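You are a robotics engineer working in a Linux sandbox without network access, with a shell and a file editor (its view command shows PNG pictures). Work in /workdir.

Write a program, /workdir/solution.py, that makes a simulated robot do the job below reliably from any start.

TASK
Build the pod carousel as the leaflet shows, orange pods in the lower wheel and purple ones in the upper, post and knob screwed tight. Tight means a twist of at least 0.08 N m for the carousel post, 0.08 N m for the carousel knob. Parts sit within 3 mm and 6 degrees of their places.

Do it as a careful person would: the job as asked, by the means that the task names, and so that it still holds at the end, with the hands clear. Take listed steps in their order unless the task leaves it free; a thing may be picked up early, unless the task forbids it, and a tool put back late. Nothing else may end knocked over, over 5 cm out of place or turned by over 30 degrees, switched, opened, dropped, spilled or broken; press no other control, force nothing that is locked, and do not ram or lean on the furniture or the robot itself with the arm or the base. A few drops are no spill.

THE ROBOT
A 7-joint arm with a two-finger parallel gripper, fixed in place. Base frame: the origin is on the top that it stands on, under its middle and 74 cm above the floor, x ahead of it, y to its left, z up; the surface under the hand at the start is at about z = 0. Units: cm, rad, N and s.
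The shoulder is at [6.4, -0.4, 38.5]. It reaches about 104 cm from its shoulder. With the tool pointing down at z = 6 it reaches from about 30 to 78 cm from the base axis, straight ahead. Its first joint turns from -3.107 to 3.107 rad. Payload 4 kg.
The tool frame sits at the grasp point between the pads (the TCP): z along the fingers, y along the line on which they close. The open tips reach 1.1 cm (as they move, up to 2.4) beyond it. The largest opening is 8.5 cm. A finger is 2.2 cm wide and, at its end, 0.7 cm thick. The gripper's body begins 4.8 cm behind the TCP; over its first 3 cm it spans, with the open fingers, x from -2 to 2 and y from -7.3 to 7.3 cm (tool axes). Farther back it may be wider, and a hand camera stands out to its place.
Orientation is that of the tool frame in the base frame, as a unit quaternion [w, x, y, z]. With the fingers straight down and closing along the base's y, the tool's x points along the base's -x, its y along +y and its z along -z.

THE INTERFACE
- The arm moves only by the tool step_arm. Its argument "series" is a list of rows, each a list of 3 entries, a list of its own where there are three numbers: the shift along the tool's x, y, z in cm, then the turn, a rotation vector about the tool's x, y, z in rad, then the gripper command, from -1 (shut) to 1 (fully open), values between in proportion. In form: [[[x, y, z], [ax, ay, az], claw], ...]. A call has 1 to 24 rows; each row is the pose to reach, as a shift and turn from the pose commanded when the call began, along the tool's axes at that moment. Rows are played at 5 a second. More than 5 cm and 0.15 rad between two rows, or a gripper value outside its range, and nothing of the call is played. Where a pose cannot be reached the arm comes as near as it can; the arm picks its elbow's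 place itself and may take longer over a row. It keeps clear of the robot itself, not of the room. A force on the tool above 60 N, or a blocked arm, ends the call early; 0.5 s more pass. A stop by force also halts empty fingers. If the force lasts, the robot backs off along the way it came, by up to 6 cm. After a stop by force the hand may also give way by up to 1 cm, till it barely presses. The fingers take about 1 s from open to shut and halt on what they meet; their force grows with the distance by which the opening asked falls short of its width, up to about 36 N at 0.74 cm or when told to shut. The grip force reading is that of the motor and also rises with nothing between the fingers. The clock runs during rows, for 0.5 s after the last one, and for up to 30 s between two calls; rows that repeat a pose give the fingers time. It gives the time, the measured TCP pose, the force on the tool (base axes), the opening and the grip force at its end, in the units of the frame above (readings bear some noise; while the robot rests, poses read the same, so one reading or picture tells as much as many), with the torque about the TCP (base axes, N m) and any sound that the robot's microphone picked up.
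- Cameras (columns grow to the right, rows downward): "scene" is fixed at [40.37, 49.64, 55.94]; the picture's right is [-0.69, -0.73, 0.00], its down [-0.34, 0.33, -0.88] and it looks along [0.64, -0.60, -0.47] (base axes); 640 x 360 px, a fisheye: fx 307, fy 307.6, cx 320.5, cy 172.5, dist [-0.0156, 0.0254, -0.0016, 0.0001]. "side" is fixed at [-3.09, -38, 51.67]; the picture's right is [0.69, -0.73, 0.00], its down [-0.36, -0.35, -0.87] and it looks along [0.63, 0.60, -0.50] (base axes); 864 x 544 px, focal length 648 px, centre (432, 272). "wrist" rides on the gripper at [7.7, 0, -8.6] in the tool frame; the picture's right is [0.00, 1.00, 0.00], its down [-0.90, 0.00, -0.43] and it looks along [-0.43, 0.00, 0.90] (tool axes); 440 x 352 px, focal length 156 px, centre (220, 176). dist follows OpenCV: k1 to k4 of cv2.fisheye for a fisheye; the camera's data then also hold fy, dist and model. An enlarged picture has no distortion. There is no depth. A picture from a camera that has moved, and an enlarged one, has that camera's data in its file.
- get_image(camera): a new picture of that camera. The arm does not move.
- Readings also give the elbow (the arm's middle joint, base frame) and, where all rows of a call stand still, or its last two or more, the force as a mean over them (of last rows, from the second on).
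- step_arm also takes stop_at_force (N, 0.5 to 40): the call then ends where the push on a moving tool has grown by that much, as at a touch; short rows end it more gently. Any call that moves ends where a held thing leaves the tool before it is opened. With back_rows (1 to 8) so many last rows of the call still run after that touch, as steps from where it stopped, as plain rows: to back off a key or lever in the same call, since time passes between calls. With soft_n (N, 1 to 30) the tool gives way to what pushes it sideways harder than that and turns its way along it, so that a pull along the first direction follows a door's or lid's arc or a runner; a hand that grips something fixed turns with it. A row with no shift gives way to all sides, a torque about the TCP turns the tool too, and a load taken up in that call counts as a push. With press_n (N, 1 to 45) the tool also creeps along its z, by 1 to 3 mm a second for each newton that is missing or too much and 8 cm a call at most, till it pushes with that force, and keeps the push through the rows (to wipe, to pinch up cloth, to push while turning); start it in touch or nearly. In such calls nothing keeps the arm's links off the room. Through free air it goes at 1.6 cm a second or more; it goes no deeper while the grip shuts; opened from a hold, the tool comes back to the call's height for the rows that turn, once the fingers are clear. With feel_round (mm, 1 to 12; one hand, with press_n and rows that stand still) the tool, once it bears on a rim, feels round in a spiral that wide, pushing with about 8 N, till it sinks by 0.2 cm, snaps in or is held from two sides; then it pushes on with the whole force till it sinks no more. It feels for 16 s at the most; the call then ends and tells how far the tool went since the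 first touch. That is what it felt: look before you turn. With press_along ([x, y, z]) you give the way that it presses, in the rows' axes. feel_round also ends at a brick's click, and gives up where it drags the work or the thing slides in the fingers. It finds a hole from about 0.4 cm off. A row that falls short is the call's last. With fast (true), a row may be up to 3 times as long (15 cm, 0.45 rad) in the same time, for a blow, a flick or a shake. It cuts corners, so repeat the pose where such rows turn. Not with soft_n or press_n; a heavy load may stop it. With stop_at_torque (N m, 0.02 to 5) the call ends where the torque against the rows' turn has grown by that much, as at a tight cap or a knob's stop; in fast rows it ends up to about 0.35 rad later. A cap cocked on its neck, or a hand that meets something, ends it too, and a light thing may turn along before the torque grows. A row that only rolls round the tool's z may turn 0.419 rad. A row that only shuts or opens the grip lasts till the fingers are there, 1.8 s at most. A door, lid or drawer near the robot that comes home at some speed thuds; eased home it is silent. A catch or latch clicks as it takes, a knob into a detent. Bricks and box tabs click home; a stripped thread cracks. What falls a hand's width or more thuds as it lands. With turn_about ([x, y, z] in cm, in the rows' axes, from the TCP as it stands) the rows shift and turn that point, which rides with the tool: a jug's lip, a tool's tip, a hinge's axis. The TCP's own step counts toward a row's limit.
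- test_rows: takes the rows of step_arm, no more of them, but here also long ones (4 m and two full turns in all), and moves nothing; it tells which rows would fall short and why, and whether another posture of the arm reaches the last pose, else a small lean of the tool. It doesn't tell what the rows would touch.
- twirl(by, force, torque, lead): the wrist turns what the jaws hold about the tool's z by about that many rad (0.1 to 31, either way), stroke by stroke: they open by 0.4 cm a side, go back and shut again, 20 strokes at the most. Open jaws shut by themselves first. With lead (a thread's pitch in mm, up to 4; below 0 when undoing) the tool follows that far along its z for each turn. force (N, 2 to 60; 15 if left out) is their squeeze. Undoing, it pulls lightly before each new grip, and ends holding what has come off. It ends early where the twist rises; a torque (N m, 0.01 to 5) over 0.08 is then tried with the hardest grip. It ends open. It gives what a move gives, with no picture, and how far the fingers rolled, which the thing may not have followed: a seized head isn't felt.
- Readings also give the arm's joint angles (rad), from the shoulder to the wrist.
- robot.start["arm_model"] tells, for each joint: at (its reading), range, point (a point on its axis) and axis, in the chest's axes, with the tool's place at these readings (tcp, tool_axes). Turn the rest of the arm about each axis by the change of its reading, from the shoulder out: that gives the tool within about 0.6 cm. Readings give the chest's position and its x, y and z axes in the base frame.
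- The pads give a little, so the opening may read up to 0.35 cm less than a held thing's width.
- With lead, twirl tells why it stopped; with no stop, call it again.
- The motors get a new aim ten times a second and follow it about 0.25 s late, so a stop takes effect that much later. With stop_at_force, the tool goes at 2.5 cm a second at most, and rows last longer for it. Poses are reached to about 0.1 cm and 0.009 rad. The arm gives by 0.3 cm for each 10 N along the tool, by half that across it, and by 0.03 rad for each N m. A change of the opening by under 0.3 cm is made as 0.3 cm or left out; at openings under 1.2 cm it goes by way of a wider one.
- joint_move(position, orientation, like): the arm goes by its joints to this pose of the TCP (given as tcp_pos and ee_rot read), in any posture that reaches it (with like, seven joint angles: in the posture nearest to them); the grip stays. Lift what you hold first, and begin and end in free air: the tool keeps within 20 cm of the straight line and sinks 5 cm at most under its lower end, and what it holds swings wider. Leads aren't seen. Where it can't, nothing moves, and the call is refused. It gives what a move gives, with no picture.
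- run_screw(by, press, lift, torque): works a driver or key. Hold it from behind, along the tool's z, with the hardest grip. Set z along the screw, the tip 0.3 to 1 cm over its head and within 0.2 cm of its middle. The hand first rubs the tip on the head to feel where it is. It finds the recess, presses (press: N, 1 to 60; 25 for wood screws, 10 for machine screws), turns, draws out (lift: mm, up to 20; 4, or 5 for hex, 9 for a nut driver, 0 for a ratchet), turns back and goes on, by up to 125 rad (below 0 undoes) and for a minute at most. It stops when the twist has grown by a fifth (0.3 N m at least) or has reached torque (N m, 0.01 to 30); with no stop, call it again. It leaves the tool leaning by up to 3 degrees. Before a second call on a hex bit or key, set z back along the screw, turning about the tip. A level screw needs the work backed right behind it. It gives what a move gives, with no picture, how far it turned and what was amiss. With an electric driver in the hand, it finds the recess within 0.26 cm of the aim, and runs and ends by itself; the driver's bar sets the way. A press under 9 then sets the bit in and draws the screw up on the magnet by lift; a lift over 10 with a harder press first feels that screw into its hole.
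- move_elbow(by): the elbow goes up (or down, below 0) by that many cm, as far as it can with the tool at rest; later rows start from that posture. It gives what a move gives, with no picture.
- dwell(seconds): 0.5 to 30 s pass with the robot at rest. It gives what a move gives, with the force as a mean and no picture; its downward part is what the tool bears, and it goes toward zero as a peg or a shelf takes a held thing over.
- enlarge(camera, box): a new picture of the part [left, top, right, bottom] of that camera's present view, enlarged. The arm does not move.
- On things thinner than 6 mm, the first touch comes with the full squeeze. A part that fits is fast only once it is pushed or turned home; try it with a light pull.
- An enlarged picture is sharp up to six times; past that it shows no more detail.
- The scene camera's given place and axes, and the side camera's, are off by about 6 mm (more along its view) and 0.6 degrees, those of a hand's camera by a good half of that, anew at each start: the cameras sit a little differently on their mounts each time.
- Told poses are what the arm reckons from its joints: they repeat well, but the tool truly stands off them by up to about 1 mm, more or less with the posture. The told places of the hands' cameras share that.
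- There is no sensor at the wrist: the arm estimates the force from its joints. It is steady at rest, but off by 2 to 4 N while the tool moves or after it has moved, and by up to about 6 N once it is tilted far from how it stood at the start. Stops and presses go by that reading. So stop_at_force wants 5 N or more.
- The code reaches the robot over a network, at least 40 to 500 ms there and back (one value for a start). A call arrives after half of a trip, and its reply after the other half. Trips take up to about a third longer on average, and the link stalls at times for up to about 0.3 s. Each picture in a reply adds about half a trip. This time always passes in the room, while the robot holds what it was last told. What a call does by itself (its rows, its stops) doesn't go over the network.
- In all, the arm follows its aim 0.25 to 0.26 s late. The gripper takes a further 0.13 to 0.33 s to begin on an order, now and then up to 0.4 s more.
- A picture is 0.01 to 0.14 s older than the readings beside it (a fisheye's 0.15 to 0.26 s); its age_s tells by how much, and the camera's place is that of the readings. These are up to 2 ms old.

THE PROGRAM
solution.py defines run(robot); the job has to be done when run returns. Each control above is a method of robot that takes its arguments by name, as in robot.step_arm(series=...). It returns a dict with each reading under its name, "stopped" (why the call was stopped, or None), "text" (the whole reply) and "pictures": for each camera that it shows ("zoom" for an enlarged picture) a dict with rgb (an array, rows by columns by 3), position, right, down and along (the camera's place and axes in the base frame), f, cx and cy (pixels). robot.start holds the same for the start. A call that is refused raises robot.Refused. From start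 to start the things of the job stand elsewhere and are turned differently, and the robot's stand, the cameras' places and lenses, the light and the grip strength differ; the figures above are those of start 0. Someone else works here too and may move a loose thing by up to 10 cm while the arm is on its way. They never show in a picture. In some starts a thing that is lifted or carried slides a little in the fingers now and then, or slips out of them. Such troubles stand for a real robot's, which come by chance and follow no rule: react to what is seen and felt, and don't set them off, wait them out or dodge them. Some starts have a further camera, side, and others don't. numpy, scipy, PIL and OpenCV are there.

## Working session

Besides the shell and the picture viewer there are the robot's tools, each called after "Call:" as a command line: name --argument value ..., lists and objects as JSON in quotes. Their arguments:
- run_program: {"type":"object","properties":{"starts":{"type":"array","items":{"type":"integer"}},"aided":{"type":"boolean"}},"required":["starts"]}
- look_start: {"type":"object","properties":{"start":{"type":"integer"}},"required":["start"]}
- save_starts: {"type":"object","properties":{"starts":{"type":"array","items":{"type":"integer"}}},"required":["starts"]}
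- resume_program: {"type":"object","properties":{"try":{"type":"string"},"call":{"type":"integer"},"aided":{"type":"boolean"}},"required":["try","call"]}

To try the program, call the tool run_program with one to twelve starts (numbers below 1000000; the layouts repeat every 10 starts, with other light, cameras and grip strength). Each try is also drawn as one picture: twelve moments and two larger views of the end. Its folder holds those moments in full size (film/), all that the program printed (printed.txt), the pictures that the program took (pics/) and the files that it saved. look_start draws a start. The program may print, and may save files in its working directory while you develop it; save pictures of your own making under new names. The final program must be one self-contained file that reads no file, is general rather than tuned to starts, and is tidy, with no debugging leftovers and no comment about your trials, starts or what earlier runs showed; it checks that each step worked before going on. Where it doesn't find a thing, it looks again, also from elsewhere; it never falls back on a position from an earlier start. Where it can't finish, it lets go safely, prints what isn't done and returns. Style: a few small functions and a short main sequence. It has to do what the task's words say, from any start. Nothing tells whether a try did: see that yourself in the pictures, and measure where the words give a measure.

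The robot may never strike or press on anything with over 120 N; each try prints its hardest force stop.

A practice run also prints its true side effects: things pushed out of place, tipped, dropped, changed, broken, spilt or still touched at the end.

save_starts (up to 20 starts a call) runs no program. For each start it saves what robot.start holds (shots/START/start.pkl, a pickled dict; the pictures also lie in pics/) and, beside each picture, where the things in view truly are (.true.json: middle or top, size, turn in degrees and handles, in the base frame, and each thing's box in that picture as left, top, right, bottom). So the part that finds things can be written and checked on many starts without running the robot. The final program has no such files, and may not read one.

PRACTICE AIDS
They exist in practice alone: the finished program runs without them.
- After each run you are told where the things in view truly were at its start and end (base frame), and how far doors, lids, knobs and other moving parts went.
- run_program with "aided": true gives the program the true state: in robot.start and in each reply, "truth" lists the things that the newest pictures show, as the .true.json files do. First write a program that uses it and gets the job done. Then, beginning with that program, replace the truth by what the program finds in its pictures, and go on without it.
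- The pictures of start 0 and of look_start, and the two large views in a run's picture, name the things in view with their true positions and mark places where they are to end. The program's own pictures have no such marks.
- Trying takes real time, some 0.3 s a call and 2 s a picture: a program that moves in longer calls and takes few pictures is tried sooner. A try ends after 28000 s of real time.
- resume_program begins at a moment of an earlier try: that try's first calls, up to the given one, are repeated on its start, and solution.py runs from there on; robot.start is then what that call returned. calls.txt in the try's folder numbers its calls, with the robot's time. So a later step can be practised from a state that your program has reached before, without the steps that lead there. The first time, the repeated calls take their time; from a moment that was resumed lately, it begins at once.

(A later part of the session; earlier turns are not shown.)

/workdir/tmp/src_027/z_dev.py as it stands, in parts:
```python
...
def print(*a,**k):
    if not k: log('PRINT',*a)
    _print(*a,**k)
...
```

Call:
run_program --starts '[210,211,212,213,214,215,216,217,218,219,224,226]' --aided false

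```text
start 210: the program ran to its end; ended at 536 s after 117 calls; force stops 0; side effects: none; picture: runs/028_start210/film.png
truly, at the start (base frame, cm): carousel foot middle [52.9, 17.2, 1.4], turned -134.0 degrees; brass bearing middle [62.6, 43.4, 0.6], turned 23.0 degrees; spacer sleeve middle [55.5, -16.4, 2.2], turned 103.0 degrees; pod wheel middle [74.3, 18.4, 1.2], turned -90.0 degrees; hazelnut coffee pod middle [86.8, 36.0, 2.2], turned 4.0 degrees; hazelnut coffee pod middle [74.7, 50.1, 2.2], turned 119.0 degrees; hazelnut coffee pod middle [67.1, 37.2, 2.2], turned -85.0 degrees; hazelnut coffee pod middle [50.5, 35.8, 2.2], turned 111.0 degrees; pod wheel middle [58.0, 2.1, 1.2], turned -90.0 degrees; espresso coffee pod middle [35.3, 1.3, 2.2], turned -113.0 degrees; espresso coffee pod middle [48.5, -12.1, 2.2], turned -151.0 degrees; espresso coffee pod middle [25.0, 25.5, 2.2], turned -85.0 degrees; espresso coffee pod middle [30.3, -9.3, 2.2], turned 129.0 degrees; carousel post middle [35.7, 19.5, 1.1], turned -82.0 degrees; carousel knob middle [61.6, 27.5, 1.5], turned -74.0 degrees
truly, at the end (base frame, cm): carousel foot middle [54.8, 15.6, 1.4], turned 136.0 degrees; brass bearing middle [62.6, 43.4, 0.6], turned 23.0 degrees; spacer sleeve middle [55.5, -16.4, 2.2], turned 103.0 degrees; pod wheel middle [74.3, 18.4, 1.2], turned -90.0 degrees; hazelnut coffee pod middle [86.8, 36.0, 2.2], turned 4.0 degrees; hazelnut coffee pod middle [74.7, 50.1, 2.2], turned 119.0 degrees; hazelnut coffee pod middle [67.1, 37.2, 2.2], turned -85.0 degrees; hazelnut coffee pod middle [50.5, 35.8, 2.2], turned 111.0 degrees; pod wheel middle [58.0, 2.1, 1.2], turned -90.0 degrees; espresso coffee pod middle [35.3, 1.3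, 2.2], turned -113.0 degrees; espresso coffee pod middle [48.5, -12.1, 2.2], turned -151.0 degrees; espresso coffee pod middle [25.0, 25.5, 2.2], turned -85.0 degrees; espresso coffee pod middle [30.3, -9.3, 2.2], turned 129.0 degrees; carousel post middle [54.8, 15.6, 8.4], turned 61.0 degrees; carousel knob middle [61.6, 27.5, 1.5], turned -74.0 degrees; carousel leaflet middle [79.6, -3.2, 13.3], turned -135.0 degrees
Not finished: the post could not be screwed tight. Not mounted: post, bearing, wheel, orange pod, orange pod, orange pod, orange pod, sleeve, wheel, purple pod, purple pod, purple pod, purple pod, knob

start 211: the program ran to its end; ended at 1024 s after 429 calls; force stops 0; side effects: none; picture: runs/028_start211/film.png
truly, at the start (base frame, cm): carousel foot middle [51.3, 12.0, 1.4], turned -141.0 degrees; brass bearing middle [78.1, 23.0, 0.6], turned -4.0 degrees; spacer sleeve middle [26.1, -8.9, 2.2], turned -101.0 degrees; pod wheel middle [67.2, 11.3, 1.2], turned -90.0 degrees; hazelnut coffee pod middle [80.3, 44.6, 2.2], turned -35.0 degrees; hazelnut coffee pod middle [47.6, 26.4, 2.2], turned -31.0 degrees; hazelnut coffee pod middle [47.4, 42.7, 2.2], turned -48.0 degrees; hazelnut coffee pod middle [62.1, 42.2, 2.2], turned 44.0 degrees; pod wheel middle [50.9, -5.0, 1.2], turned -90.0 degrees; espresso coffee pod middle [22.8, 19.1, 2.2], turned 87.0 degrees; espresso coffee pod middle [27.1, 3.2, 2.2], turned -122.0 degrees; espresso coffee pod middle [44.5, -23.1, 2.2], turned 160.0 degrees; espresso coffee pod middle [26.1, -20.2, 2.2], turned 141.0 degrees; carousel post middle [36.3, 21.4, 1.1], turned 175.0 degrees; carousel knob middle [60.5, 29.4, 1.5], turned 136.0 degrees; carousel leaflet middle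 [72.5, -10.3, 13.3], turned -135.0 degrees
truly, at the end (base frame, cm): carousel foot middle [51.1, 11.9, 1.4], turned -153.0 degrees; brass bearing middle [51.1, 11.9, 3.8], turned -78.0 degrees; spacer sleeve middle [51.1, 11.9, 9.0], turned -47.0 degrees; pod wheel middle [51.2, 11.9, 12.4], turned -145.0 degrees; hazelnut coffee pod middle [55.7, 14.8, 7.0], turned -140.0 degrees; hazelnut coffee pod middle [48.1, 16.4, 7.0], turned -22.0 degrees; hazelnut coffee pod middle [46.7, 9.0, 7.0], turned -88.0 degrees; hazelnut coffee pod middle [54.3, 7.5, 7.0], turned 69.0 degrees; pod wheel middle [51.2, 11.9, 5.6], turned -56.0 degrees; espresso coffee pod middle [48.2, 16.5, 13.8], turned -1.0 degrees; espresso coffee pod middle [55.7, 14.9, 13.8], turned -121.0 degrees; espresso coffee pod middle [54.3, 7.4, 13.8], turned -151.0 degrees; espresso coffee pod middle [46.6, 8.8, 13.8], turned 127.0 degrees; carousel post middle [51.1, 11.9, 8.4], turned -119.0 degrees; carousel knob middle [51.1, 11.9, 16.3], turned 92.0 degrees; carousel leaflet middle [72.5, -10.3, 13.3], turned -135.0 degrees
Trying again: the fingers missed the sleeve

start 212: the program ran to its end; ended at 1094 s after 452 calls; force stops 0; side effects: none; picture: runs/028_start212/film.png
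truly, at the start (base frame, cm): carousel foot middle [52.8, 22.6, 1.4], turned -133.0 degrees; brass bearing middle [74.1, 46.9, 0.6], turned -169.0 degrees; spacer sleeve middle [37.9, 16.2, 2.2], turned 26.0 degrees; pod wheel middle [70.7, 21.9, 1.2], turned -90.0 degrees; hazelnut coffee pod middle [59.9, 34.5, 2.2], turned -168.0 degrees; hazelnut coffee pod middle [51.7, 39.6, 2.2], turned -140.0 degrees; hazelnut coffee pod middle [86.0, 43.8, 2.2], turned -154.0 degrees; hazelnut coffee pod middle [63.1, 50.3, 2.2], turned 164.0 degrees; pod wheel middle [53.5, 4.9, 1.2], turned -98.0 degrees; espresso coffee pod middle [30.7, 22.6, 2.2], turned 89.0 degrees; espresso coffee pod middle [52.0, -16.5, 2.2], turned -122.0 degrees; espresso coffee pod middle [36.2, 29.0, 2.2], turned 13.0 degrees; espresso coffee pod middle [26.7, 11.4, 2.2], turned 157.0 degrees; carousel post middle [34.9, -7.9, 1.1], turned -123.0 degrees; carousel knob middle [45.0, 34.1, 1.5], turned 151.0 degrees; carousel leaflet middle [76.1, 0.3, 13.3], turned -135.0 degrees
truly, at the end (base frame, cm): carousel foot middle [52.8, 22.4, 1.4], turned -143.0 degrees; brass bearing middle [52.9, 22.4, 3.8], turned 97.0 degrees; spacer sleeve middle [52.8, 22.5, 9.0], turned -44.0 degrees; pod wheel middle [52.9, 22.5, 12.4], turned -109.0 degrees; hazelnut coffee pod middle [54.7, 27.6, 7.0], turned 176.0 degrees; hazelnut coffee pod middle [47.7, 24.3, 7.0], turned -108.0 degrees; hazelnut coffee pod middle [58.1, 20.7, 7.0], turned -90.0 degrees; hazelnut coffee pod middle [51.2, 17.3, 7.0], turned 163.0 degrees; pod wheel middle [52.9, 22.5, 5.6], turned -108.0 degrees; espresso coffee pod middle [54.6, 27.7, 13.8], turned -180.0 degrees; espresso coffee pod middle [51.2, 17.4,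 13.8], turned -82.0 degrees; espresso coffee pod middle [47.7, 24.3, 13.8], turned 25.0 degrees; espresso coffee pod middle [58.1, 20.8, 13.8], turned 61.0 degrees; carousel post middle [52.8, 22.4, 8.4], turned -76.0 degrees; carousel knob middle [52.8, 22.4, 16.3], turned 78.0 degrees; carousel leaflet middle [76.1, 0.3, 13.3], turned -135.0 degrees
Trying again: the fingers missed the sleeve

start 213: the program ran to its end; ended at 333 s after 97 calls; force stops 0; side effects: none; picture: runs/028_start213/film.png
truly, at the start (base frame, cm): carousel foot middle [52.0, 20.8, 1.4], turned -132.0 degrees; brass bearing middle [49.7, 49.3, 0.6], turned -158.0 degrees; spacer sleeve middle [33.5, -10.2, 2.2], turned -44.0 degrees; pod wheel middle [67.2, 18.4, 1.2], turned -90.0 degrees; hazelnut coffee pod middle [90.3, 27.7, 2.2], turned 166.0 degrees; hazelnut coffee pod middle [80.9, 35.0, 2.2], turned -22.0 degrees; hazelnut coffee pod middle [38.6, 29.1, 2.2], turned 80.0 degrees; hazelnut coffee pod middle [72.9, 37.3, 2.2], turned 139.0 degrees; pod wheel middle [44.5, -1.1, 1.2], turned 39.0 degrees; espresso coffee pod middle [29.7, 24.6, 2.2], turned -115.0 degrees; espresso coffee pod middle [24.8, 15.0, 2.2], turned -45.0 degrees; espresso coffee pod middle [25.3, 2.4, 2.2], turned -27.0 degrees; espresso coffee pod middle [35.6, -17.7, 2.2], turned 88.0 degrees; carousel post middle [38.7, 13.2, 1.1], turned -21.0 degrees; carousel knob middle [61.1, 43.8, 1.5], turned -29.0 degrees; carousel leaflet middle [73.4, -4.3, 13.3], turned -135.0 degrees
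truly, at the end (base frame, cm): carousel foot middle [51.6, 19.3, 1.4], turned -160.0 degrees; brass bearing middle [49.7, 49.3, 0.6], turned -158.0 degrees; spacer sleeve middle [33.5, -10.2, 2.2], turned -44.0 degrees; pod wheel middle [67.2, 18.4, 1.2], turned -90.0 degrees; hazelnut coffee pod middle [90.3, 27.7, 2.2], turned 166.0 degrees; hazelnut coffee pod middle [80.9, 35.0, 2.2], turned -22.0 degrees; hazelnut coffee pod middle [38.6, 29.1, 2.2], turned 80.0 degrees; hazelnut coffee pod middle [72.9, 37.3, 2.2], turned 139.0 degrees; pod wheel middle [44.5, -1.1, 1.2], turned 39.0 degrees; espresso coffee pod middle [29.7, 24.6, 2.2], turned -115.0 degrees; espresso coffee pod middle [24.8, 15.0, 2.2], turned -45.0 degrees; espresso coffee pod middle [25.3, 2.4, 2.2], turned -27.0 degrees; espresso coffee pod middle [35.6, -17.7, 2.2], turned 88.0 degrees; carousel post middle [51.6, 19.3, 8.4], turned -103.0 degrees; carousel knob middle [61.1, 43.8, 1.5], turned -29.0 degrees; carousel leaflet middle [73.4, -4.3, 13.3], turned -135.0 degrees
Not finished: the post could not be screwed tight. Not mounted: post, bearing, wheel, orange pod, orange pod, orange pod, orange pod, sleeve, wheel, purple pod, purple pod, purple pod, purple pod, knob

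start 214: the program ran to its end; ended at 1162 s after 495 calls; force stops 0; side effects: none; picture: runs/028_start214/film.png
truly, at the start (base frame, cm): carousel foot middle [39.7, -3.9, 1.4], turned -42.0 degrees; brass bearing middle [12.6, 30.9, 0.6], turned 110.0 degrees; spacer sleeve middle [70.3, -21.2, 2.2], turned -7.0 degrees; pod wheel middle [41.7, 14.1, 1.2], turned 0.0 degrees; hazelnut coffee pod middle [21.6, 0.7, 2.2], turned 99.0 degrees; hazelnut coffee pod middle [15.9, 16.4, 2.2], turned -19.0 degrees; hazelnut coffee pod middle [32.4, 31.2, 2.2], turned 163.0 degrees; hazelnut coffee pod middle [22.3, 24.5, 2.2], turned 41.0 degrees; pod wheel middle [58.0, -2.1, 1.2], turned 0.0 degrees; espresso coffee pod middle [65.1, -38.3, 2.2], turned -39.0 degrees; espresso coffee pod middle [44.4, -16.6, 2.2], turned -157.0 degrees; espresso coffee pod middle [46.2, -28.9, 2.2], turned 22.0 degrees; espresso coffee pod middle [36.2, -22.1, 2.2], turned 82.0 degrees; carousel post middle [24.5, -14.0, 1.1], turned -59.0 degrees; carousel knob middle [28.4, 4.6, 1.5], turned -121.0 degrees; carousel leaflet middle [63.9, 20.0, 13.3], turned -44.0 degrees
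truly, at the end (base frame, cm): carousel foot middle [39.8, -4.0, 1.4], turned -49.0 degrees; brass bearing middle [39.7, -4.0, 3.8], turned 152.0 degrees; spacer sleeve middle [39.7, -4.0, 9.0], turned -48.0 degrees; pod wheel middle [39.8, -4.0, 5.6], turned -50.0 degrees; hazelnut coffee pod middle [36.3, 0.2, 7.0], turned 117.0 degrees; hazelnut coffee pod middle [35.6, -7.4, 7.0], turned -111.0 degrees; hazelnut coffee pod middle [44.0, -0.4, 7.0], turned 128.0 degrees; hazelnut coffee pod middle [43.3, -8.1, 7.0], turned -48.0 degrees; pod wheel middle [39.8, -4.0, 12.4], turned 40.0 degrees; espresso coffee pod middle [43.3, -8.2, 13.8], turned -40.0 degrees; espresso coffee pod middle [44.0, -0.3, 13.8], turned -156.0 degrees; espresso coffee pod middle [36.2, 0.3, 13.8], turned 81.0 degrees; espresso coffee pod middle [35.6, -7.5, 13.8], turned 83.0 degrees; carousel post middle [39.8, -4.0, 8.4], turned -103.0 degrees; carousel knob middle [39.8, -4.0, 16.3], turned 87.0 degrees; carousel leaflet middle [63.9, 20.0, 13.3], turned -44.0 degrees
Trying again: the fingers missed the wheel
Trying again: the purple pod left the fingers

start 215: the program ran to its end; ended at 1145 s after 464 calls; force stops 0; side effects: none; picture: runs/028_start215/film.png
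truly, at the start (base frame, cm): carousel foot middle [16.2, -51.3, 1.4], turned 127.0 degrees; brass bearing middle [38.3, -78.0, 0.6], turned -26.0 degrees; spacer sleeve middle [-14.7, -36.1, 2.2], turned -77.0 degrees; pod wheel middle [11.3, -67.2, 1.2], turned -180.0 degrees; hazelnut coffee pod middle [33.7, -54.1, 2.2], turned 84.0 degrees; hazelnut coffee pod middle [25.2, -40.9, 2.2], turned -30.0 degrees; hazelnut coffee pod middle [42.0, -57.8, 2.2], turned -74.0 degrees; hazelnut coffee pod middle [46.7, -71.6, 2.2], turned -96.0 degrees; pod wheel middle [-3.5, -49.3, 1.2], turned 176.0 degrees; espresso coffee pod middle [12.1, -23.7, 2.2], turned -111.0 degrees; espresso coffee pod middle [-22.1, -43.4, 2.2], turned -97.0 degrees; espresso coffee pod middle [-11.2, -30.3, 2.2], turned 145.0 degrees; espresso coffee pod middle [7.1, -34.7, 2.2], turned 30.0 degrees; carousel post middle [-6.6, -22.1, 1.1], turned 108.0 degrees; carousel knob middle [28.4, -83.2, 1.5], turned 97.0 degrees
truly, at the end (base frame, cm): carousel foot middle [16.3, -51.3, 1.4], turned 122.0 degrees; brass bearing middle [16.2, -51.3, 3.8], turned -135.0 degrees; spacer sleeve middle [16.3, -51.3, 9.0], turned -29.0 degrees; pod wheel middle [16.3, -51.3, 12.4], turned -168.0 degrees; hazelnut coffee pod middle [10.9, -52.5, 7.0], turned 10.0 degrees; hazelnut coffee pod middle [15.2, -46.0, 7.0], turned -4.0 degrees; hazelnut coffee pod middle [17.3, -56.7, 7.0], turned -6.0 degrees; hazelnut coffee pod middle [21.6, -50.2, 7.0], turned 175.0 degrees; pod wheel middle [16.2, -51.3, 5.6], turned -168.0 degrees; espresso coffee pod middle [17.5, -56.7, 13.8], turned -71.0 degrees; espresso coffee pod middle [11.0, -52.5, 13.8], turned -63.0 degrees; espresso coffee pod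 middle [21.7, -50.1, 13.8], turned 90.0 degrees; espresso coffee pod middle [15.3, -45.9, 13.8], turned -15.0 degrees; carousel post middle [16.3, -51.3, 8.4], turned -178.0 degrees; carousel knob middle [16.3, -51.3, 16.3], turned 9.0 degrees; carousel leaflet middle [-10.3, -73.5, 13.3], turned 135.0 degrees
Trying again: the fingers missed the orange pod

start 216: the program ran to its end; ended at 1042 s after 437 calls; force stops 0; side effects: none; picture: runs/028_start216/film.png
truly, at the start (base frame, cm): carousel foot middle [52.3, 11.2, 1.4], turned -129.0 degrees; brass bearing middle [89.4, 12.0, 0.6], turned 97.0 degrees; spacer sleeve middle [30.4, 11.5, 2.2], turned 61.0 degrees; pod wheel middle [67.2, 11.3, 1.2], turned -90.0 degrees; hazelnut coffee pod middle [48.6, 45.6, 2.2], turned 2.0 degrees; hazelnut coffee pod middle [86.5, 30.8, 2.2], turned 171.0 degrees; hazelnut coffee pod middle [56.9, 25.9, 2.2], turned -92.0 degrees; hazelnut coffee pod middle [63.0, 47.8, 2.2], turned 79.0 degrees; pod wheel middle [50.9, -5.0, 1.2], turned -90.0 degrees; espresso coffee pod middle [34.1, 17.7, 2.2], turned -88.0 degrees; espresso coffee pod middle [27.4, -17.1, 2.2], turned -117.0 degrees; espresso coffee pod middle [38.5, -19.9, 2.2], turned -148.0 degrees; espresso coffee pod middle [34.8, -11.8, 2.2], turned 160.0 degrees; carousel post middle [31.9, -1.0, 1.1], turned 57.0 degrees; carousel knob middle [43.0, 27.8, 1.5], turned 22.0 degrees
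truly, at the end (base frame, cm): carousel foot middle [52.2, 11.1, 1.4], turned -139.0 degrees; brass bearing middle [52.3, 11.1, 3.8], turned 37.0 degrees; spacer sleeve middle [52.3, 11.1, 9.0], turned 110.0 degrees; pod wheel middle [52.3, 11.1, 12.4], turned -145.0 degrees; hazelnut coffee pod middle [47.9, 8.0, 7.0], turned -85.0 degrees; hazelnut coffee pod middle [56.8, 14.2, 7.0], turned 57.0 degrees; hazelnut coffee pod middle [49.1, 15.6, 7.0], turned -66.0 degrees; hazelnut coffee pod middle [55.5, 6.6, 7.0], turned 6.0 degrees; pod wheel middle [52.3, 11.1, 5.6], turned -56.0 degrees; espresso coffee pod middle [49.2, 15.6, 13.8], turned -47.0 degrees; espresso coffee pod middle [56.8, 14.2, 13.8], turned -32.0 degrees; espresso coffee pod middle [47.8, 8.0, 13.8], turned -162.0 degrees; espresso coffee pod middle [55.4, 6.6, 13.8], turned 145.0 degrees; carousel post middle [52.2, 11.1, 8.4], turned 95.0 degrees; carousel knob middle [52.2, 11.1, 16.3], turned -91.0 degrees; carousel leaflet middle [73.4, -10.2, 13.3], turned -136.0 degrees

start 217: the program ran to its end; ended at 1088 s after 438 calls; force stops 0; side effects: none; picture: runs/028_start217/film.png
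truly, at the start (base frame, cm): carousel foot middle [52.5, 10.4, 1.4], turned -157.0 degrees; brass bearing middle [77.0, 40.5, 0.6], turned 153.0 degrees; spacer sleeve middle [42.4, -19.6, 2.2], turned -13.0 degrees; pod wheel middle [67.2, 11.3, 1.2], turned -90.0 degrees; hazelnut coffee pod middle [72.8, 29.1, 2.2], turned 165.0 degrees; hazelnut coffee pod middle [57.7, 27.5, 2.2], turned 112.0 degrees; hazelnut coffee pod middle [85.0, 16.4, 2.2], turned -154.0 degrees; hazelnut coffee pod middle [61.4, 46.1, 2.2], turned -7.0 degrees; pod wheel middle [50.9, -5.0, 1.2], turned -90.0 degrees; espresso coffee pod middle [28.9, -4.2, 2.2], turned -32.0 degrees; espresso coffee pod middle [16.4, 6.9, 2.2], turned 114.0 degrees; espresso coffee pod middle [37.6, 20.2, 2.2], turned 124.0 degrees; espresso coffee pod middle [34.9, -16.0, 2.2], turned -156.0 degrees; carousel post middle [45.3, 39.4, 1.1], turned -60.0 degrees; carousel knob middle [46.2, 22.8, 1.5], turned -170.0 degrees
truly, at the end (base frame, cm): carousel foot middle [52.5, 10.4, 1.4], turned -162.0 degrees; brass bearing middle [52.5, 10.4, 3.8], turned 54.0 degrees; spacer sleeve middle [52.5, 10.4, 9.0], turned -31.0 degrees; pod wheel middle [52.5, 10.5, 12.4], turned -140.0 degrees; hazelnut coffee pod middle [56.7, 14.0, 7.0], turned -176.0 degrees; hazelnut coffee pod middle [48.3, 7.0, 7.0], turned -77.0 degrees; hazelnut coffee pod middle [56.1, 6.3, 7.0], turned -90.0 degrees; hazelnut coffee pod middle [49.0, 14.7, 7.0], turned 39.0 degrees; pod wheel middle [52.5, 10.4, 5.6], turned -49.0 degrees; espresso coffee pod middle [56.1, 6.3, 13.8], turned -30.0 degrees; espresso coffee pod middle [56.7, 14.1, 13.8], turned 153.0 degrees; espresso coffee pod middle [48.9, 14.7, 13.8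], turned 137.0 degrees; espresso coffee pod middle [48.3, 7.0, 13.8], turned -179.0 degrees; carousel post middle [52.5, 10.4, 8.4], turned -126.0 degrees; carousel knob middle [52.5, 10.4, 16.3], turned -79.0 degrees; carousel leaflet middle [72.3, -12.1, 13.3], turned -134.0 degrees
Trying again: the fingers missed the orange pod

start 218: the program ran to its end; ended at 1166 s after 490 calls; force stops 0; side effects: none; picture: runs/028_start218/film.png
truly, at the start (base frame, cm): carousel foot middle [48.3, 18.2, 1.4], turned -127.0 degrees; brass bearing middle [62.8, 41.7, 0.6], turned -133.0 degrees; spacer sleeve middle [19.9, 10.9, 2.2], turned -113.0 degrees; pod wheel middle [69.0, 22.5, 1.2], turned -76.0 degrees; hazelnut coffee pod middle [34.3, 16.4, 2.2], turned 136.0 degrees; hazelnut coffee pod middle [90.1, 28.2, 2.2], turned 120.0 degrees; hazelnut coffee pod middle [70.0, 34.1, 2.2], turned -137.0 degrees; hazelnut coffee pod middle [80.9, 32.5, 2.2], turned -121.0 degrees; pod wheel middle [50.9, 2.1, 1.2], turned -90.0 degrees; espresso coffee pod middle [23.8, 24.3, 2.2], turned -145.0 degrees; espresso coffee pod middle [34.1, -8.9, 2.2], turned 152.0 degrees; espresso coffee pod middle [41.0, 33.8, 2.2], turned -160.0 degrees; espresso coffee pod middle [31.0, -1.7, 2.2], turned 40.0 degrees; carousel post middle [28.0, 6.9, 1.1], turned -174.0 degrees; carousel knob middle [54.7, 31.4, 1.5], turned -65.0 degrees
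truly, at the end (base frame, cm): carousel foot middle [48.5, 18.0, 1.4], turned -135.0 degrees; brass bearing middle [48.6, 18.0, 3.8], turned 172.0 degrees; spacer sleeve middle [48.5, 18.0, 9.0], turned -148.0 degrees; pod wheel middle [48.6, 18.0, 12.4], turned -137.0 degrees; hazelnut coffee pod middle [44.5, 14.2, 7.0], turned 151.0 degrees; hazelnut coffee pod middle [52.6, 21.7, 7.0], turned 36.0 degrees; hazelnut coffee pod middle [44.8, 21.9, 7.0], turned -66.0 degrees; hazelnut coffee pod middle [52.3, 14.0, 7.0], turned -42.0 degrees; pod wheel middle [48.5, 18.0, 5.6], turned -47.0 degrees; espresso coffee pod middle [44.6, 14.2, 13.8], turned -122.0 degrees; espresso coffee pod middle [52.3, 14.0, 13.8], turned 143.0 degrees; espresso coffee pod middle [44.8, 22.0, 13.8], turned 180.0 degrees; espresso coffee pod middle [52.6, 21.6, 13.8], turned -165.0 degrees; carousel post middle [48.5, 18.0, 8.4], turned 132.0 degrees; carousel knob middle [48.5, 18.0, 16.3], turned 49.0 degrees; carousel leaflet middle [71.2, -5.8, 13.3], turned -134.0 degrees
Trying again: the fingers missed the sleeve

start 219: the program ran to its end; ended at 1115 s after 472 calls; force stops 0; side effects: none; picture: runs/028_start219/film.png
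truly, at the start (base frame, cm): carousel foot middle [42.4, -6.9, 1.4], turned -33.0 degrees; brass bearing middle [17.1, 21.8, 0.6], turned 60.0 degrees; spacer sleeve middle [50.0, -16.3, 2.2], turned 163.0 degrees; pod wheel middle [37.4, 15.5, 1.2], turned -61.0 degrees; hazelnut coffee pod middle [34.5, -17.9, 2.2], turned -160.0 degrees; hazelnut coffee pod middle [17.0, 1.3, 2.2], turned 128.0 degrees; hazelnut coffee pod middle [29.5, 34.9, 2.2], turned -40.0 degrees; hazelnut coffee pod middle [20.7, 9.3, 2.2], turned -129.0 degrees; pod wheel middle [62.2, -8.1, 1.2], turned 24.0 degrees; espresso coffee pod middle [51.9, -33.2, 2.2], turned -37.0 degrees; espresso coffee pod middle [45.0, -27.4, 2.2], turned 48.0 degrees; espresso coffee pod middle [64.8, -36.4, 2.2], turned -61.0 degrees; espresso coffee pod middle [79.3, -3.0, 2.2], turned 179.0 degrees; carousel post middle [24.6, -0.2, 1.1], turned 138.0 degrees; carousel knob middle [27.2, -9.9, 1.5], turned -44.0 degrees; thumb nut middle [75.7, -37.5, 0.7], turned 135.0 degrees
truly, at the end (base frame, cm): carousel foot middle [42.5, -7.0, 1.4], turned -39.0 degrees; brass bearing middle [42.5, -7.0, 3.8], turned 104.0 degrees; spacer sleeve middle [42.5, -7.0, 9.0], turned 121.0 degrees; pod wheel middle [42.5, -7.0, 12.4], turned -85.0 degrees; hazelnut coffee pod middle [43.0, -12.5, 7.0], turned 172.0 degrees; hazelnut coffee pod middle [37.0, -7.6, 7.0], turned 19.0 degrees; hazelnut coffee pod middle [48.0, -6.5, 7.0], turned -100.0 degrees; hazelnut coffee pod middle [42.0, -1.6, 7.0], turned -104.0 degrees; pod wheel middle [42.5, -7.0, 5.6], turned -85.0 degrees; espresso coffee pod middle [42.0, -1.6, 13.8], turned 10.0 degrees; espresso coffee pod middle [37.1, -7.5, 13.8], turned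 80.0 degrees; espresso coffee pod middle [43.0, -12.6, 13.8], turned -55.0 degrees; espresso coffee pod middle [48.0, -6.6, 13.8], turned -138.0 degrees; carousel post middle [42.5, -7.0, 8.4], turned 71.0 degrees; carousel knob middle [42.5, -7.0, 16.3], turned 179.0 degrees; carousel leaflet middle [64.6, 20.2, 13.3], turned -45.0 degrees

start 224: the program ran to its end; ended at 1236 s after 446 calls; force stops 0; side effects: none; picture: runs/028_start224/film.png
truly, at the start (base frame, cm): carousel foot middle [39.7, -3.9, 1.4], turned -42.0 degrees; brass bearing middle [12.6, 30.9, 0.6], turned 110.0 degrees; spacer sleeve middle [70.3, -21.2, 2.2], turned -7.0 degrees; pod wheel middle [41.7, 14.1, 1.2], turned 0.0 degrees; hazelnut coffee pod middle [21.6, 0.7, 2.2], turned 99.0 degrees; hazelnut coffee pod middle [15.9, 16.4, 2.2], turned -19.0 degrees; hazelnut coffee pod middle [32.4, 31.2, 2.2], turned 163.0 degrees; hazelnut coffee pod middle [22.3, 24.5, 2.2], turned 41.0 degrees; pod wheel middle [58.0, -2.1, 1.2], turned 0.0 degrees; espresso coffee pod middle [65.1, -38.3, 2.2], turned -39.0 degrees; espresso coffee pod middle [44.4, -16.6, 2.2], turned -157.0 degrees; espresso coffee pod middle [46.2, -28.9, 2.2], turned 22.0 degrees; espresso coffee pod middle [36.2, -22.1, 2.2], turned 82.0 degrees; carousel post middle [24.5, -14.0, 1.1], turned -59.0 degrees; carousel knob middle [28.4, 4.6, 1.5], turned -121.0 degrees; thumb nut middle [71.4, -41.7, 0.7], turned 135.0 degrees
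truly, at the end (base frame, cm): carousel foot middle [40.1, -4.1, 1.4], turned -87.0 degrees; brass bearing middle [40.1, -4.2, 3.8], turned 15.0 degrees; spacer sleeve middle [40.1, -4.1, 9.0], turned -64.0 degrees; pod wheel middle [40.1, -4.2, 5.6], turned 8.0 degrees; hazelnut coffee pod middle [39.4, 1.2, 7.0], turned 110.0 degrees; hazelnut coffee pod middle [41.0, -9.8, 7.0], turned -110.0 degrees; hazelnut coffee pod middle [45.5, -3.5, 7.0], turned 136.0 degrees; hazelnut coffee pod middle [34.6, -5.1, 7.0], turned 0.0 degrees; pod wheel middle [40.1, -4.2, 12.4], turned 9.0 degrees; espresso coffee pod middle [45.6, -3.3, 13.8], turned -97.0 degrees; espresso coffee pod middle [34.7, -5.1, 13.8], turned -148.0 degrees; espresso coffee pod middle [41.0, -9.7, 13.8], turned 17.0 degrees; espresso coffee pod middle [39.2, 1.3, 13.8], turned 76.0 degrees; carousel post middle [40.1, -4.1, 8.4], turned -164.0 degrees; carousel knob middle [40.1, -4.1, 16.3], turned -9.0 degrees; carousel leaflet middle [63.9, 20.0, 13.3], turned -44.0 degrees

start 226: the program ran to its end; ended at 1134 s after 447 calls; force stops 0; side effects: none; picture: runs/028_start226/film.png
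truly, at the start (base frame, cm): carousel foot middle [52.3, 11.2, 1.4], turned -129.0 degrees; brass bearing middle [89.4, 12.0, 0.6], turned 97.0 degrees; spacer sleeve middle [30.4, 11.5, 2.2], turned 61.0 degrees; pod wheel middle [67.2, 11.3, 1.2], turned -90.0 degrees; hazelnut coffee pod middle [48.6, 45.6, 2.2], turned 2.0 degrees; hazelnut coffee pod middle [86.5, 30.8, 2.2], turned 171.0 degrees; hazelnut coffee pod middle [56.9, 25.9, 2.2], turned -92.0 degrees; hazelnut coffee pod middle [63.0, 47.8, 2.2], turned 79.0 degrees; pod wheel middle [50.9, -4.9, 1.2], turned -90.0 degrees; espresso coffee pod middle [34.0, 17.7, 2.2], turned -88.0 degrees; espresso coffee pod middle [27.4, -17.1, 2.2], turned -117.0 degrees; espresso coffee pod middle [38.5, -19.9, 2.2], turned -148.0 degrees; espresso coffee pod middle [34.8, -11.8, 2.2], turned 160.0 degrees; carousel post middle [31.9, -1.0, 1.1], turned 57.0 degrees; carousel knob middle [43.0, 27.8, 1.5], turned 22.0 degrees; carousel leaflet middle [73.6, -9.6, 13.3], turned -136.0 degrees
truly, at the end (base frame, cm): carousel foot middle [52.2, 10.9, 1.4], turned -138.0 degrees; brass bearing middle [52.2, 10.8, 3.8], turned 49.0 degrees; spacer sleeve middle [52.2, 10.8, 9.0], turned -27.0 degrees; pod wheel middle [52.2, 10.8, 12.4], turned -138.0 degrees; hazelnut coffee pod middle [56.4, 14.4, 7.0], turned -41.0 degrees; hazelnut coffee pod middle [55.9, 6.9, 7.0], turned -147.0 degrees; hazelnut coffee pod middle [48.1, 7.2, 7.0], turned 62.0 degrees; hazelnut coffee pod middle [48.6, 14.9, 7.0], turned 143.0 degrees; pod wheel middle [52.2, 10.8, 5.6], turned -49.0 degrees; espresso coffee pod middle [48.5, 14.7, 13.8], turned -50.0 degrees; espresso coffee pod middle [56.2, 14.3, 13.8], turned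 8.0 degrees; espresso coffee pod middle [48.3, 7.0, 13.8], turned -139.0 degrees; espresso coffee pod middle [56.0, 6.8, 13.8], turned 87.0 degrees; carousel post middle [52.2, 10.9, 8.4], turned -138.0 degrees; carousel knob middle [52.2, 10.9, 16.3], turned -87.0 degrees; carousel leaflet middle [73.5, -10.3, 13.3], turned -136.0 degrees
Trying again: the fingers missed the sleeve
```

```bash
cd /workdir; for s in 210 213 224; do echo == $s; grep -n twirl runs/028_start$s/calls.txt | head -12 | tr '\n' ';'; echo; done; tail -32 runs/028_start210/calls.txt | tr '\n' ';'; echo; tail -22 runs/028_start213/calls.txt | tr '\n' ';'; echo; cat tmp/t75.py; cat build.py; cat tmp/x34.py
```

```text
== 210
108:108 287.4 s twirl;109:109 340.8 s twirl;110:110 415.4 s twirl;111:111 487.0 s twirl;112:112 527.4 s twirl;113:113 529.5 s twirl;114:114 531.5 s twirl;
== 213
88:88 252.6 s twirl;89:89 317.8 s twirl;90:90 319.9 s twirl;91:91 322.0 s twirl;92:92 324.0 s twirl;93:93 326.1 s twirl;94:94 328.1 s twirl;
== 224
85:85 279.7 s twirl;86:86 343.9 s twirl;87:87 378.7 s twirl;438:438 1082.4 s twirl;439:439 1144.0 s twirl;440:440 1206.6 s twirl;441:441 1229.0 s twirl;
86 193.2 s step_arm;87 194.4 s step_arm;88 196.3 s step_arm;89 198.7 s joint_move;90 201.1 s joint_move;91 201.9 s step_arm;92 203.7 s step_arm;93 203.7 s get_image;94 204.7 s enlarge;95 206.9 s step_arm;96 209.1 s step_arm;97 210.6 s step_arm;98 211.4 s step_arm;99 212.5 s step_arm;100 214.3 s joint_move;101 214.4 s enlarge;102 218.6 s step_arm;103 218.6 s enlarge;104 221.0 s enlarge;105 222.0 s step_arm;106 223.1 s step_arm;107 224.7 s step_arm;108 287.4 s twirl;109 340.8 s twirl;110 415.4 s twirl;111 487.0 s twirl;112 527.4 s twirl;113 529.5 s twirl;114 531.5 s twirl;115 533.3 s step_arm;116 534.6 s step_arm;117 535.9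 s step_arm;
76 171.9 s step_arm;77 173.5 s step_arm;78 174.4 s step_arm;79 175.5 s step_arm;80 177.3 s joint_move;81 177.4 s enlarge;82 181.5 s step_arm;83 181.6 s enlarge;84 184.0 s enlarge;85 185.0 s step_arm;86 186.2 s step_arm;87 187.9 s step_arm;88 252.6 s twirl;89 317.8 s twirl;90 319.9 s twirl;91 322.0 s twirl;92 324.0 s twirl;93 326.1 s twirl;94 328.1 s twirl;95 329.9 s step_arm;96 331.2 s step_arm;97 333.3 s step_arm;
import glob,re,pickle,numpy as np
for f in sorted(glob.glob('runs/02[0-6]*/trace.txt')):
    d=f[:-10]; R=pickle.load(open(d+'/views.pkl','rb'))
    ys=[(r['n'],t['yaw']) for r in R for t in r['truth'] if 'foot' in t['name']]
    out=[];cur=[]
    for l in open(f):
        m=re.search(r'^(\d+) .*twirl by=31 .*lead=(\S+) p \[(.*?)\] F \[(.*?)\].*rolled (\S+) torque: \[(.*?)\] strokes: (\d+)',l)
        if m: cur.append((int(m[1]),m[2],float(m[5]),int(m[7]),'rose' in l,float(m[6].split(',')[2]),float(m[4].split()[2])))
        elif cur and 'TRUTH' not in l:
            a=[y for n,y in ys if n<cur[0][0]][-1]; b=[y for n,y in ys if n>cur[-1][0]]
            out.append('%s %.1f %s foot%+d'%('P' if cur[0][1]=='1.25' else 'K',sum(c[2] for c in cur),'/'.join('%.0f:%d'%c[2:4] for c in cur),(b[0]-a+180)%360-180 if b else 999)); cur=[]
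    print(d[5:].replace('_start',':'),' | '.join(out))
"""build.py [final] | [dev] [resume RUN STEP] [until N] [extra FILE]"""
import sys,glob,base64,zlib
a=sys.argv[1:]
src=''.join(open(f).read() for f in sorted(glob.glob('/workdir/src/[a-y]_*.py')))
if 'final' not in a:
    state='None'; until=int(a[a.index('until')+1]) if 'until' in a else 99
    if 'resume' in a:
        i=a.index('resume'); f=glob.glob(f'/workdir/runs/{a[i+1]}*/state_{a[i+2]}_call*.bin')[0]; print(f)
        state=repr(base64.b64encode(open(f,'rb').read()).decode()); state+='\nCALL0='+f.split('_call')[1][:-4]
    i=a.index('inject') if 'inject' in a else 0; src+='\nINJECT,SHARE=%s,%s\nTEST=%s'%(*(a[i+1:i+3] if i else (0,0)),'test' in a)
    src+=f'\n\nCALL0=0\nSTATE={state}\nUNTIL={until}\n'+open('/workdir/src/z_dev.py').read()
    if 'extra' in a: src+=open(a[a.index('extra')+1]).read()
open('/workdir/solution.py','w').write(src)
compile(src,'solution.py','exec')

_undump=undump
def undump(b,arm):
    _undump(b,arm); arm.read(arm.robot.start); arm.aim=arm.pose; arm.claw=arm.opening/4.25-1; r=arm.room
    r.loose=[t for t in r.loose if t.shape not in (ORANGE,KNOB)]; r.table=r.table>0; r.floor=r.floor>0
    r.note_fall(resting(ORANGE,0,0,(21,1)))
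```

View /workdir/runs/028_start210/film.png

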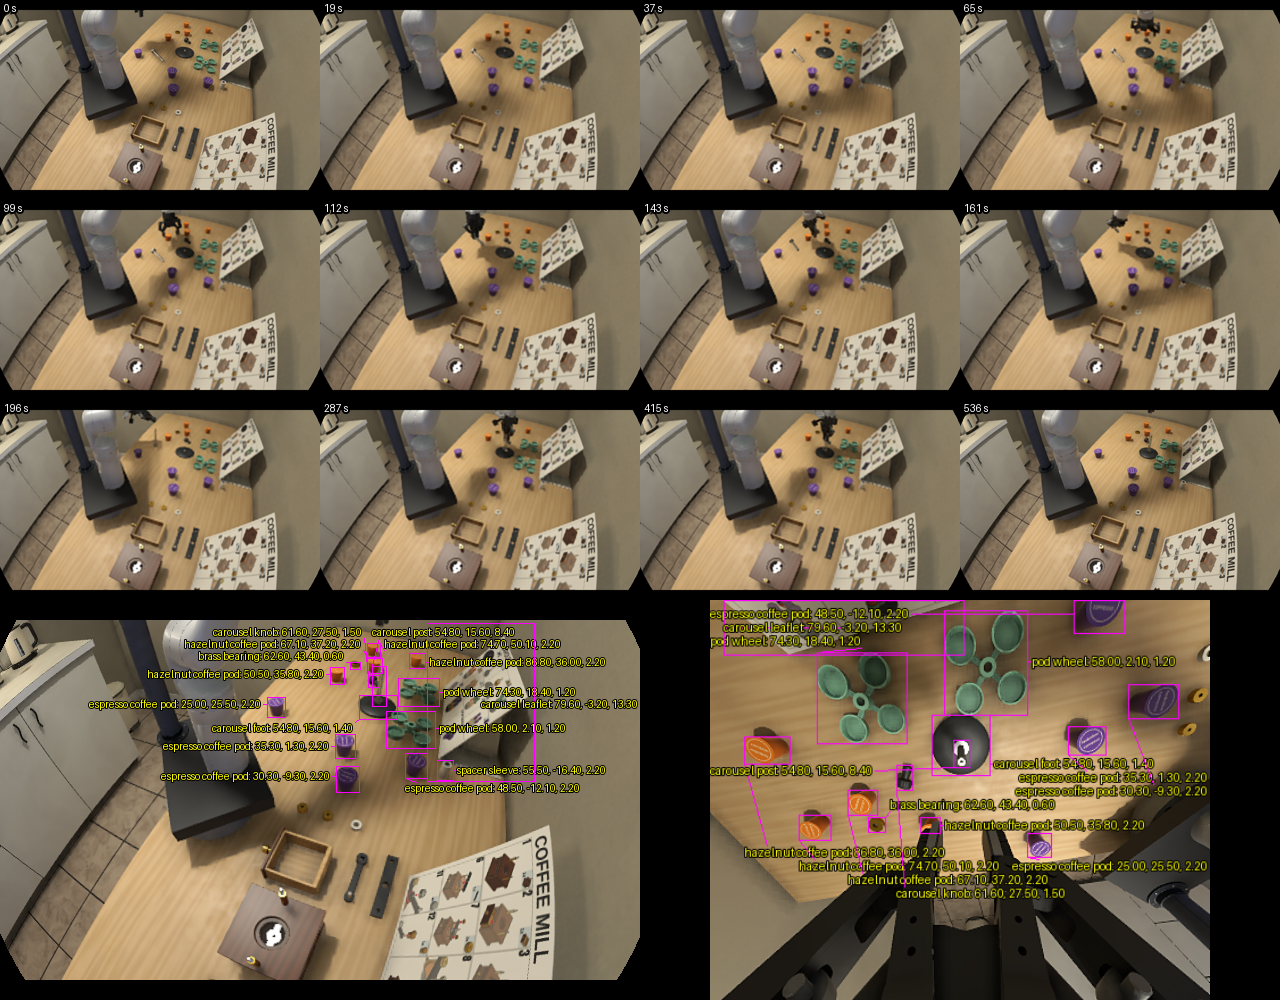

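```bash
cd /workdir && cat > solution.py <<'E'
def run(robot):
    print(robot.start['text'][:400].replace('\n',' | '))
    for k in range(5):
        r=robot.twirl(by=31, force=20, torque=0.15, lead=1.25)
        t=r['text']; t=' | '.join(l for l in t.split('\n') if not l.startswith(('joint','elbow','chest','truth')))
        print(k,'stopped=',r['stopped'],t[:700])
        r=robot.get_image(camera='wrist'); print('   ',[(x['name'],x['centre'],x['yaw'],x.get('tilt')) for x in r['truth'] if x['name'] in('carousel foot','carousel post')])
E
python tmp/t75.py | tail -60
```

```text
020:100 P 25.0 18:6/7:5 foot-1 | K 37.7 16:6/13:5/9:6 foot-10
020:101 P 24.5 16:6/9:5/0:2 foot-2 | K 37.4 14:5/13:5/11:6 foot-9
020:102 P 25.0 18:6/7:5 foot-1 | K 37.7 15:6/13:5/10:6 foot-8
020:103 P 25.0 18:6/7:5 foot-1
020:104 P 25.2 18:6/7:5 foot+0 | K 37.4 14:6/13:5/11:6 foot-5
020:105 P 25.6 18:6/8:6 foot-8
020:106 P 29.9 14:6/10:6/2:4/2:5 foot-13
020:107 P 24.5 16:6/9:5 foot+0 | K 37.4 14:5/13:5/11:6 foot-5
020:108 P 29.7 17:6/8:5/5:5 foot-8 | K 37.6 18:6/13:5/7:5 foot-1
020:109 P 25.0 14:5/11:6 foot-2 | K 37.7 15:6/13:5/10:6 foot-10
022:111 P 25.0 16:6/9:5 foot-1 | K 37.6 18:6/13:5/7:5 foot-6
022:112 P 25.1 18:6/7:5 foot-3 | K 37.4 17:6/13:5/8:5 foot+0
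022:113 P 26.3 18:6/7:5/1:2 foot-6 | K 37.3 14:6/13:5/11:6 foot-2
022:114 P 24.6 18:6/7:4 foot-1 | K 37.6 14:6/13:5/11:6 foot-6
022:115 P 25.6 18:6/8:6 foot+0 | K 38.3 14:5/13:5/12:6 foot-3
022:116 P 24.9 15:6/10:6 foot-5 | K 37.6 17:6/13:5/8:5 foot-2
022:117 P 25.2 16:6/9:6 foot-1 | K 37.0 16:6/13:5/9:5 foot-2
022:118 P 25.2 14:5/11:7 foot-5 | K 37.6 18:6/13:5/7:5 foot-4
022:119 P 25.6 14:6/11:7 foot-2 | K 37.3 16:6/13:5/8:5 foot-3
022:120 
022:121 P 25.9 16:6/10:7 foot-1 | K 37.6 14:5/13:5/11:6 foot-12
022:122 P 26.1 18:6/8:5 foot-4 | K 37.4 16:6/13:5/9:5 foot+0
023:123 P 25.0 18:6/7:5 foot+0 | K 37.4 18:6/13:5/7:5 foot-4
023:124 P 24.6 18:6/7:4 foot-4 | K 37.7 15:6/13:5/10:6 foot-7
023:125 P 25.1 17:6/8:6 foot-1 | K 37.5 13:5/13:5/11:6 foot+0
023:126 P 24.8 16:6/9:5 foot-3 | K 37.6 15:6/13:5/10:6 foot-7
023:127 P 25.0 15:6/10:6 foot-2 | K 40.4 16:6/13:5/12:6 foot-3
023:128 P 25.7 14:5/12:6 foot+0 | K 37.6 18:6/13:5/7:5 foot-6
023:129 P 25.1 14:6/11:7 foot+0 | K 37.3 16:6/13:5/8:5 foot-5
023:130 P 25.8 18:6/8:6 foot-7 | K 37.6 14:5/13:5/11:6 foot-2
023:131 P 25.2 16:6/9:5 foot-2 | K 37.8 14:5/13:5/11:6 foot-10
023:132 P 25.0 18:6/7:5 foot-6 | K 37.5 17:6/13:5/8:5 foot-4
023:133 P 25.8 18:6/8:5 foot-5 | K 37.4 17:6/13:5/8:5 foot-4
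023:134 P 25.2 18:6/7:5 foot-8 | K 37.2 16:6/13:5/9:5 foot-11
025:153 P 25.0 18:6/7:5 foot-2
025:156 P 24.7 17:6/7:6 foot-4
025:157 P 25.0 16:6/9:6 foot-3
025:163 P 24.8 18:6/7:5 foot+0
025:166 P 25.0 16:6/9:6 foot+0
025:167 P 24.7 16:6/9:6 foot-1
025:176 P 25.3 14:5/12:6 foot-6
025:177 P 25.1 16:6/9:5/1:2 foot-1
025:186 P 24.6 16:6/9:5 foot-4
025:187 P 24.5 16:6/9:5 foot+0
025:196 P 25.0 16:6/9:5 foot+0
025:197 P 24.6 16:6/9:6 foot-3
026:150 P 25.9 18:6/8:6 foot-9
026:151 P 26.7 16:6/10:6 foot-7
026:152 P 25.6 18:6/8:5 foot-3
026:154 P 25.0 18:6/7:5 foot-3
026:155 P 35.2 18:6/12:8/6:5 foot-38
026:158 P 26.8 18:6/9:6 foot-32
026:159 P 25.3 18:6/7:5 foot-6
026:206 P 25.8 16:6/9:6 foot-1
```

Call:
resume_program --try "028_start213" --call 87 --aided true

```text
start 213: the program ran to its end; ended at 386 s after 10 calls; force stops 0; side effects: none; picture: runs/029_start213/film.png
truly, at the start (base frame, cm): carousel foot middle [52.0, 20.8, 1.4], turned -132.0 degrees; brass bearing middle [49.7, 49.3, 0.6], turned -158.0 degrees; spacer sleeve middle [33.5, -10.2, 2.2], turned -44.0 degrees; pod wheel middle [67.2, 18.4, 1.2], turned -90.0 degrees; hazelnut coffee pod middle [90.3, 27.7, 2.2], turned 166.0 degrees; hazelnut coffee pod middle [80.9, 35.0, 2.2], turned -22.0 degrees; hazelnut coffee pod middle [38.6, 29.1, 2.2], turned 80.0 degrees; hazelnut coffee pod middle [72.9, 37.3, 2.2], turned 139.0 degrees; pod wheel middle [44.5, -1.1, 1.2], turned 39.0 degrees; espresso coffee pod middle [29.7, 24.6, 2.2], turned -115.0 degrees; espresso coffee pod middle [24.8, 15.0, 2.2], turned -45.0 degrees; espresso coffee pod middle [25.3, 2.4, 2.2], turned -27.0 degrees; espresso coffee pod middle [35.6, -17.7, 2.2], turned 88.0 degrees; carousel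 post middle [38.7, 13.2, 1.1], turned -21.0 degrees; carousel knob middle [61.1, 43.8, 1.5], turned -29.0 degrees; carousel leaflet middle [73.4, -4.3, 13.3], turned -135.0 degrees
truly, at the end (base frame, cm): carousel foot middle [51.9, 20.5, 1.4], turned 157.0 degrees; brass bearing middle [49.7, 49.3, 0.6], turned -158.0 degrees; spacer sleeve middle [33.5, -10.2, 2.2], turned -44.0 degrees; pod wheel middle [67.2, 18.4, 1.2], turned -90.0 degrees; hazelnut coffee pod middle [90.3, 27.7, 2.2], turned 166.0 degrees; hazelnut coffee pod middle [80.9, 35.0, 2.2], turned -22.0 degrees; hazelnut coffee pod middle [38.6, 29.1, 2.2], turned 80.0 degrees; hazelnut coffee pod middle [72.9, 37.3, 2.2], turned 139.0 degrees; pod wheel middle [44.5, -1.1, 1.2], turned 39.0 degrees; espresso coffee pod middle [29.7, 24.6, 2.2], turned -115.0 degrees; espresso coffee pod middle [24.8, 15.0, 2.2], turned -45.0 degrees; espresso coffee pod middle [25.3, 2.4, 2.2], turned -27.0 degrees; espresso coffee pod middle [35.6, -17.7, 2.2], turned 88.0 degrees; carousel post middle [51.9, 20.5, 8.4], turned -145.0 degrees; carousel knob middle [61.1, 43.8, 1.5], turned -29.0 degrees; carousel leaflet middle [73.4, -4.3, 13.3], turned -135.0 degrees
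.021, 0.698, 2.435] | elbow: [33.91, 11.69, 67.7] | joints allow a turn about the tool's z of: [6.283, -1.396] | chest position: [-0.0, -0.01, 38.48] | chest axes: [[1.0, 0.0, 0.0], [0.0, 1.0, 0
0 stopped= None time: 252.5 | tcp_pos: [51.99, 20.94, 12.28] | ee_rot: [0.004, -0.297, 0.955, 0.0] | contact_force: [-0.2, 0.0, 0.6] | mean force: [-0.23, -0.05, 0.58] | torque: [-0.07, -0.1, 0.11] | opening: 2.21 | finger_force: 0.0 | fingers rolled: 17.977 | strokes: 6
    [('carousel foot', [52.0, 20.8, 1.4], -132.0, 0), ('carousel post', [52.0, 20.8, 8.5], -24.0, 0)]
1 stopped= the twist at the wrist rose to the torque asked for time: 305.8 | tcp_pos: [51.89, 20.92, 12.08] | ee_rot: [0.002, 0.88, -0.474, 0.005] | contact_force: [0.0, 0.4, 0.9] | mean force: [0.01, 0.32, 0.82] | torque: [-0.05, 0.09, 0.04] | opening: 2.21 | finger_force: 0.0 | fingers rolled: 7.662 | strokes: 5 | stopped: the twist at the wrist rose to the torque asked for
    [('carousel foot', [52.2, 20.3, 1.4], -145.0, 0), ('carousel post', [52.2, 20.3, 8.4], -87.0, 0)]
2 stopped= the twist at the wrist rose to the torque asked for time: 319.1 | tcp_pos: [52.09, 21.03, 12.1] | ee_rot: [0.002, 0.767, -0.642, 0.003] | contact_force: [-1.3, 0.4, 0.1] | mean force: [-1.33, 0.45, 0.17] | torque: [-0.1, -0.26, 0.16] | opening: 2.21 | finger_force: 0.0 | fingers rolled: 0.401 | strokes: 2 | stopped: the twist at the wrist rose to the torque asked for
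    [('carousel foot', [52.2, 20.2, 1.4], -147.0, 0), ('carousel post', [52.2, 20.2, 8.4], -90.0, 0)]
3 stopped= the twist at the wrist rose to the torque asked for time: 331.0 | tcp_pos: [52.12, 21.06, 12.08] | ee_rot: [0.002, 0.737, -0.676, 0.003] | contact_force: [1.2, 0.2, -0.3] | mean force: [1.17, 0.3, -0.27] | torque: [0.03, 0.19, 0.03] | opening: 2.21 | finger_force: 0.1 | fingers rolled: 0.035 | strokes: 2 | stopped: the twist at the wrist rose to the torque asked for
    [('carousel foot', [52.2, 20.1, 1.4], -148.0, 0), ('carousel post', [52.2, 20.1, 8.4], -91.0, 0)]
4 stopped= the twist at the wrist rose to the torque asked for time: 385.7 | tcp_pos: [52.02, 20.71, 11.91] | ee_rot: [0.001, 0.927, 0.376, -0.006] | contact_force: [-0.7, 0.9, 0.9] | mean force: [-0.73, 0.85, 0.75] | torque: [-0.12, -0.06, 0.09] | opening: 4.22 | finger_force: 0.0 | fingers rolled: 3.595 | strokes: 5 | stopped: the twist at the wrist rose to the torque asked for
    [('carousel foot', [51.9, 20.5, 1.4], 157.0, 0), ('carousel post', [51.9, 20.5, 8.4], -145.0, 0)]
```

```bash
cd /workdir && cat > solution.py <<'E'
def show(r):
    print('stopped=',r['stopped'],' | '.join(l for l in r['text'].split('\n') if not l.startswith(('joint','elbow','chest','truth','mean')))[:600])
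def run(robot):
    show(robot.start)
    for k in range(2):
        show(robot.twirl(by=31, force=20, torque=0.15, lead=1.25))
    r=robot.get_image(camera='wrist'); print('   ',[(x['name'],x['centre'],x['yaw'],x.get('tilt')) for x in r['truth'] if x['name'] in('carousel foot','carousel post')])
    robot.enlarge(camera='wrist',box=[140,100,300,228])
E
```

```text
(no output)
```

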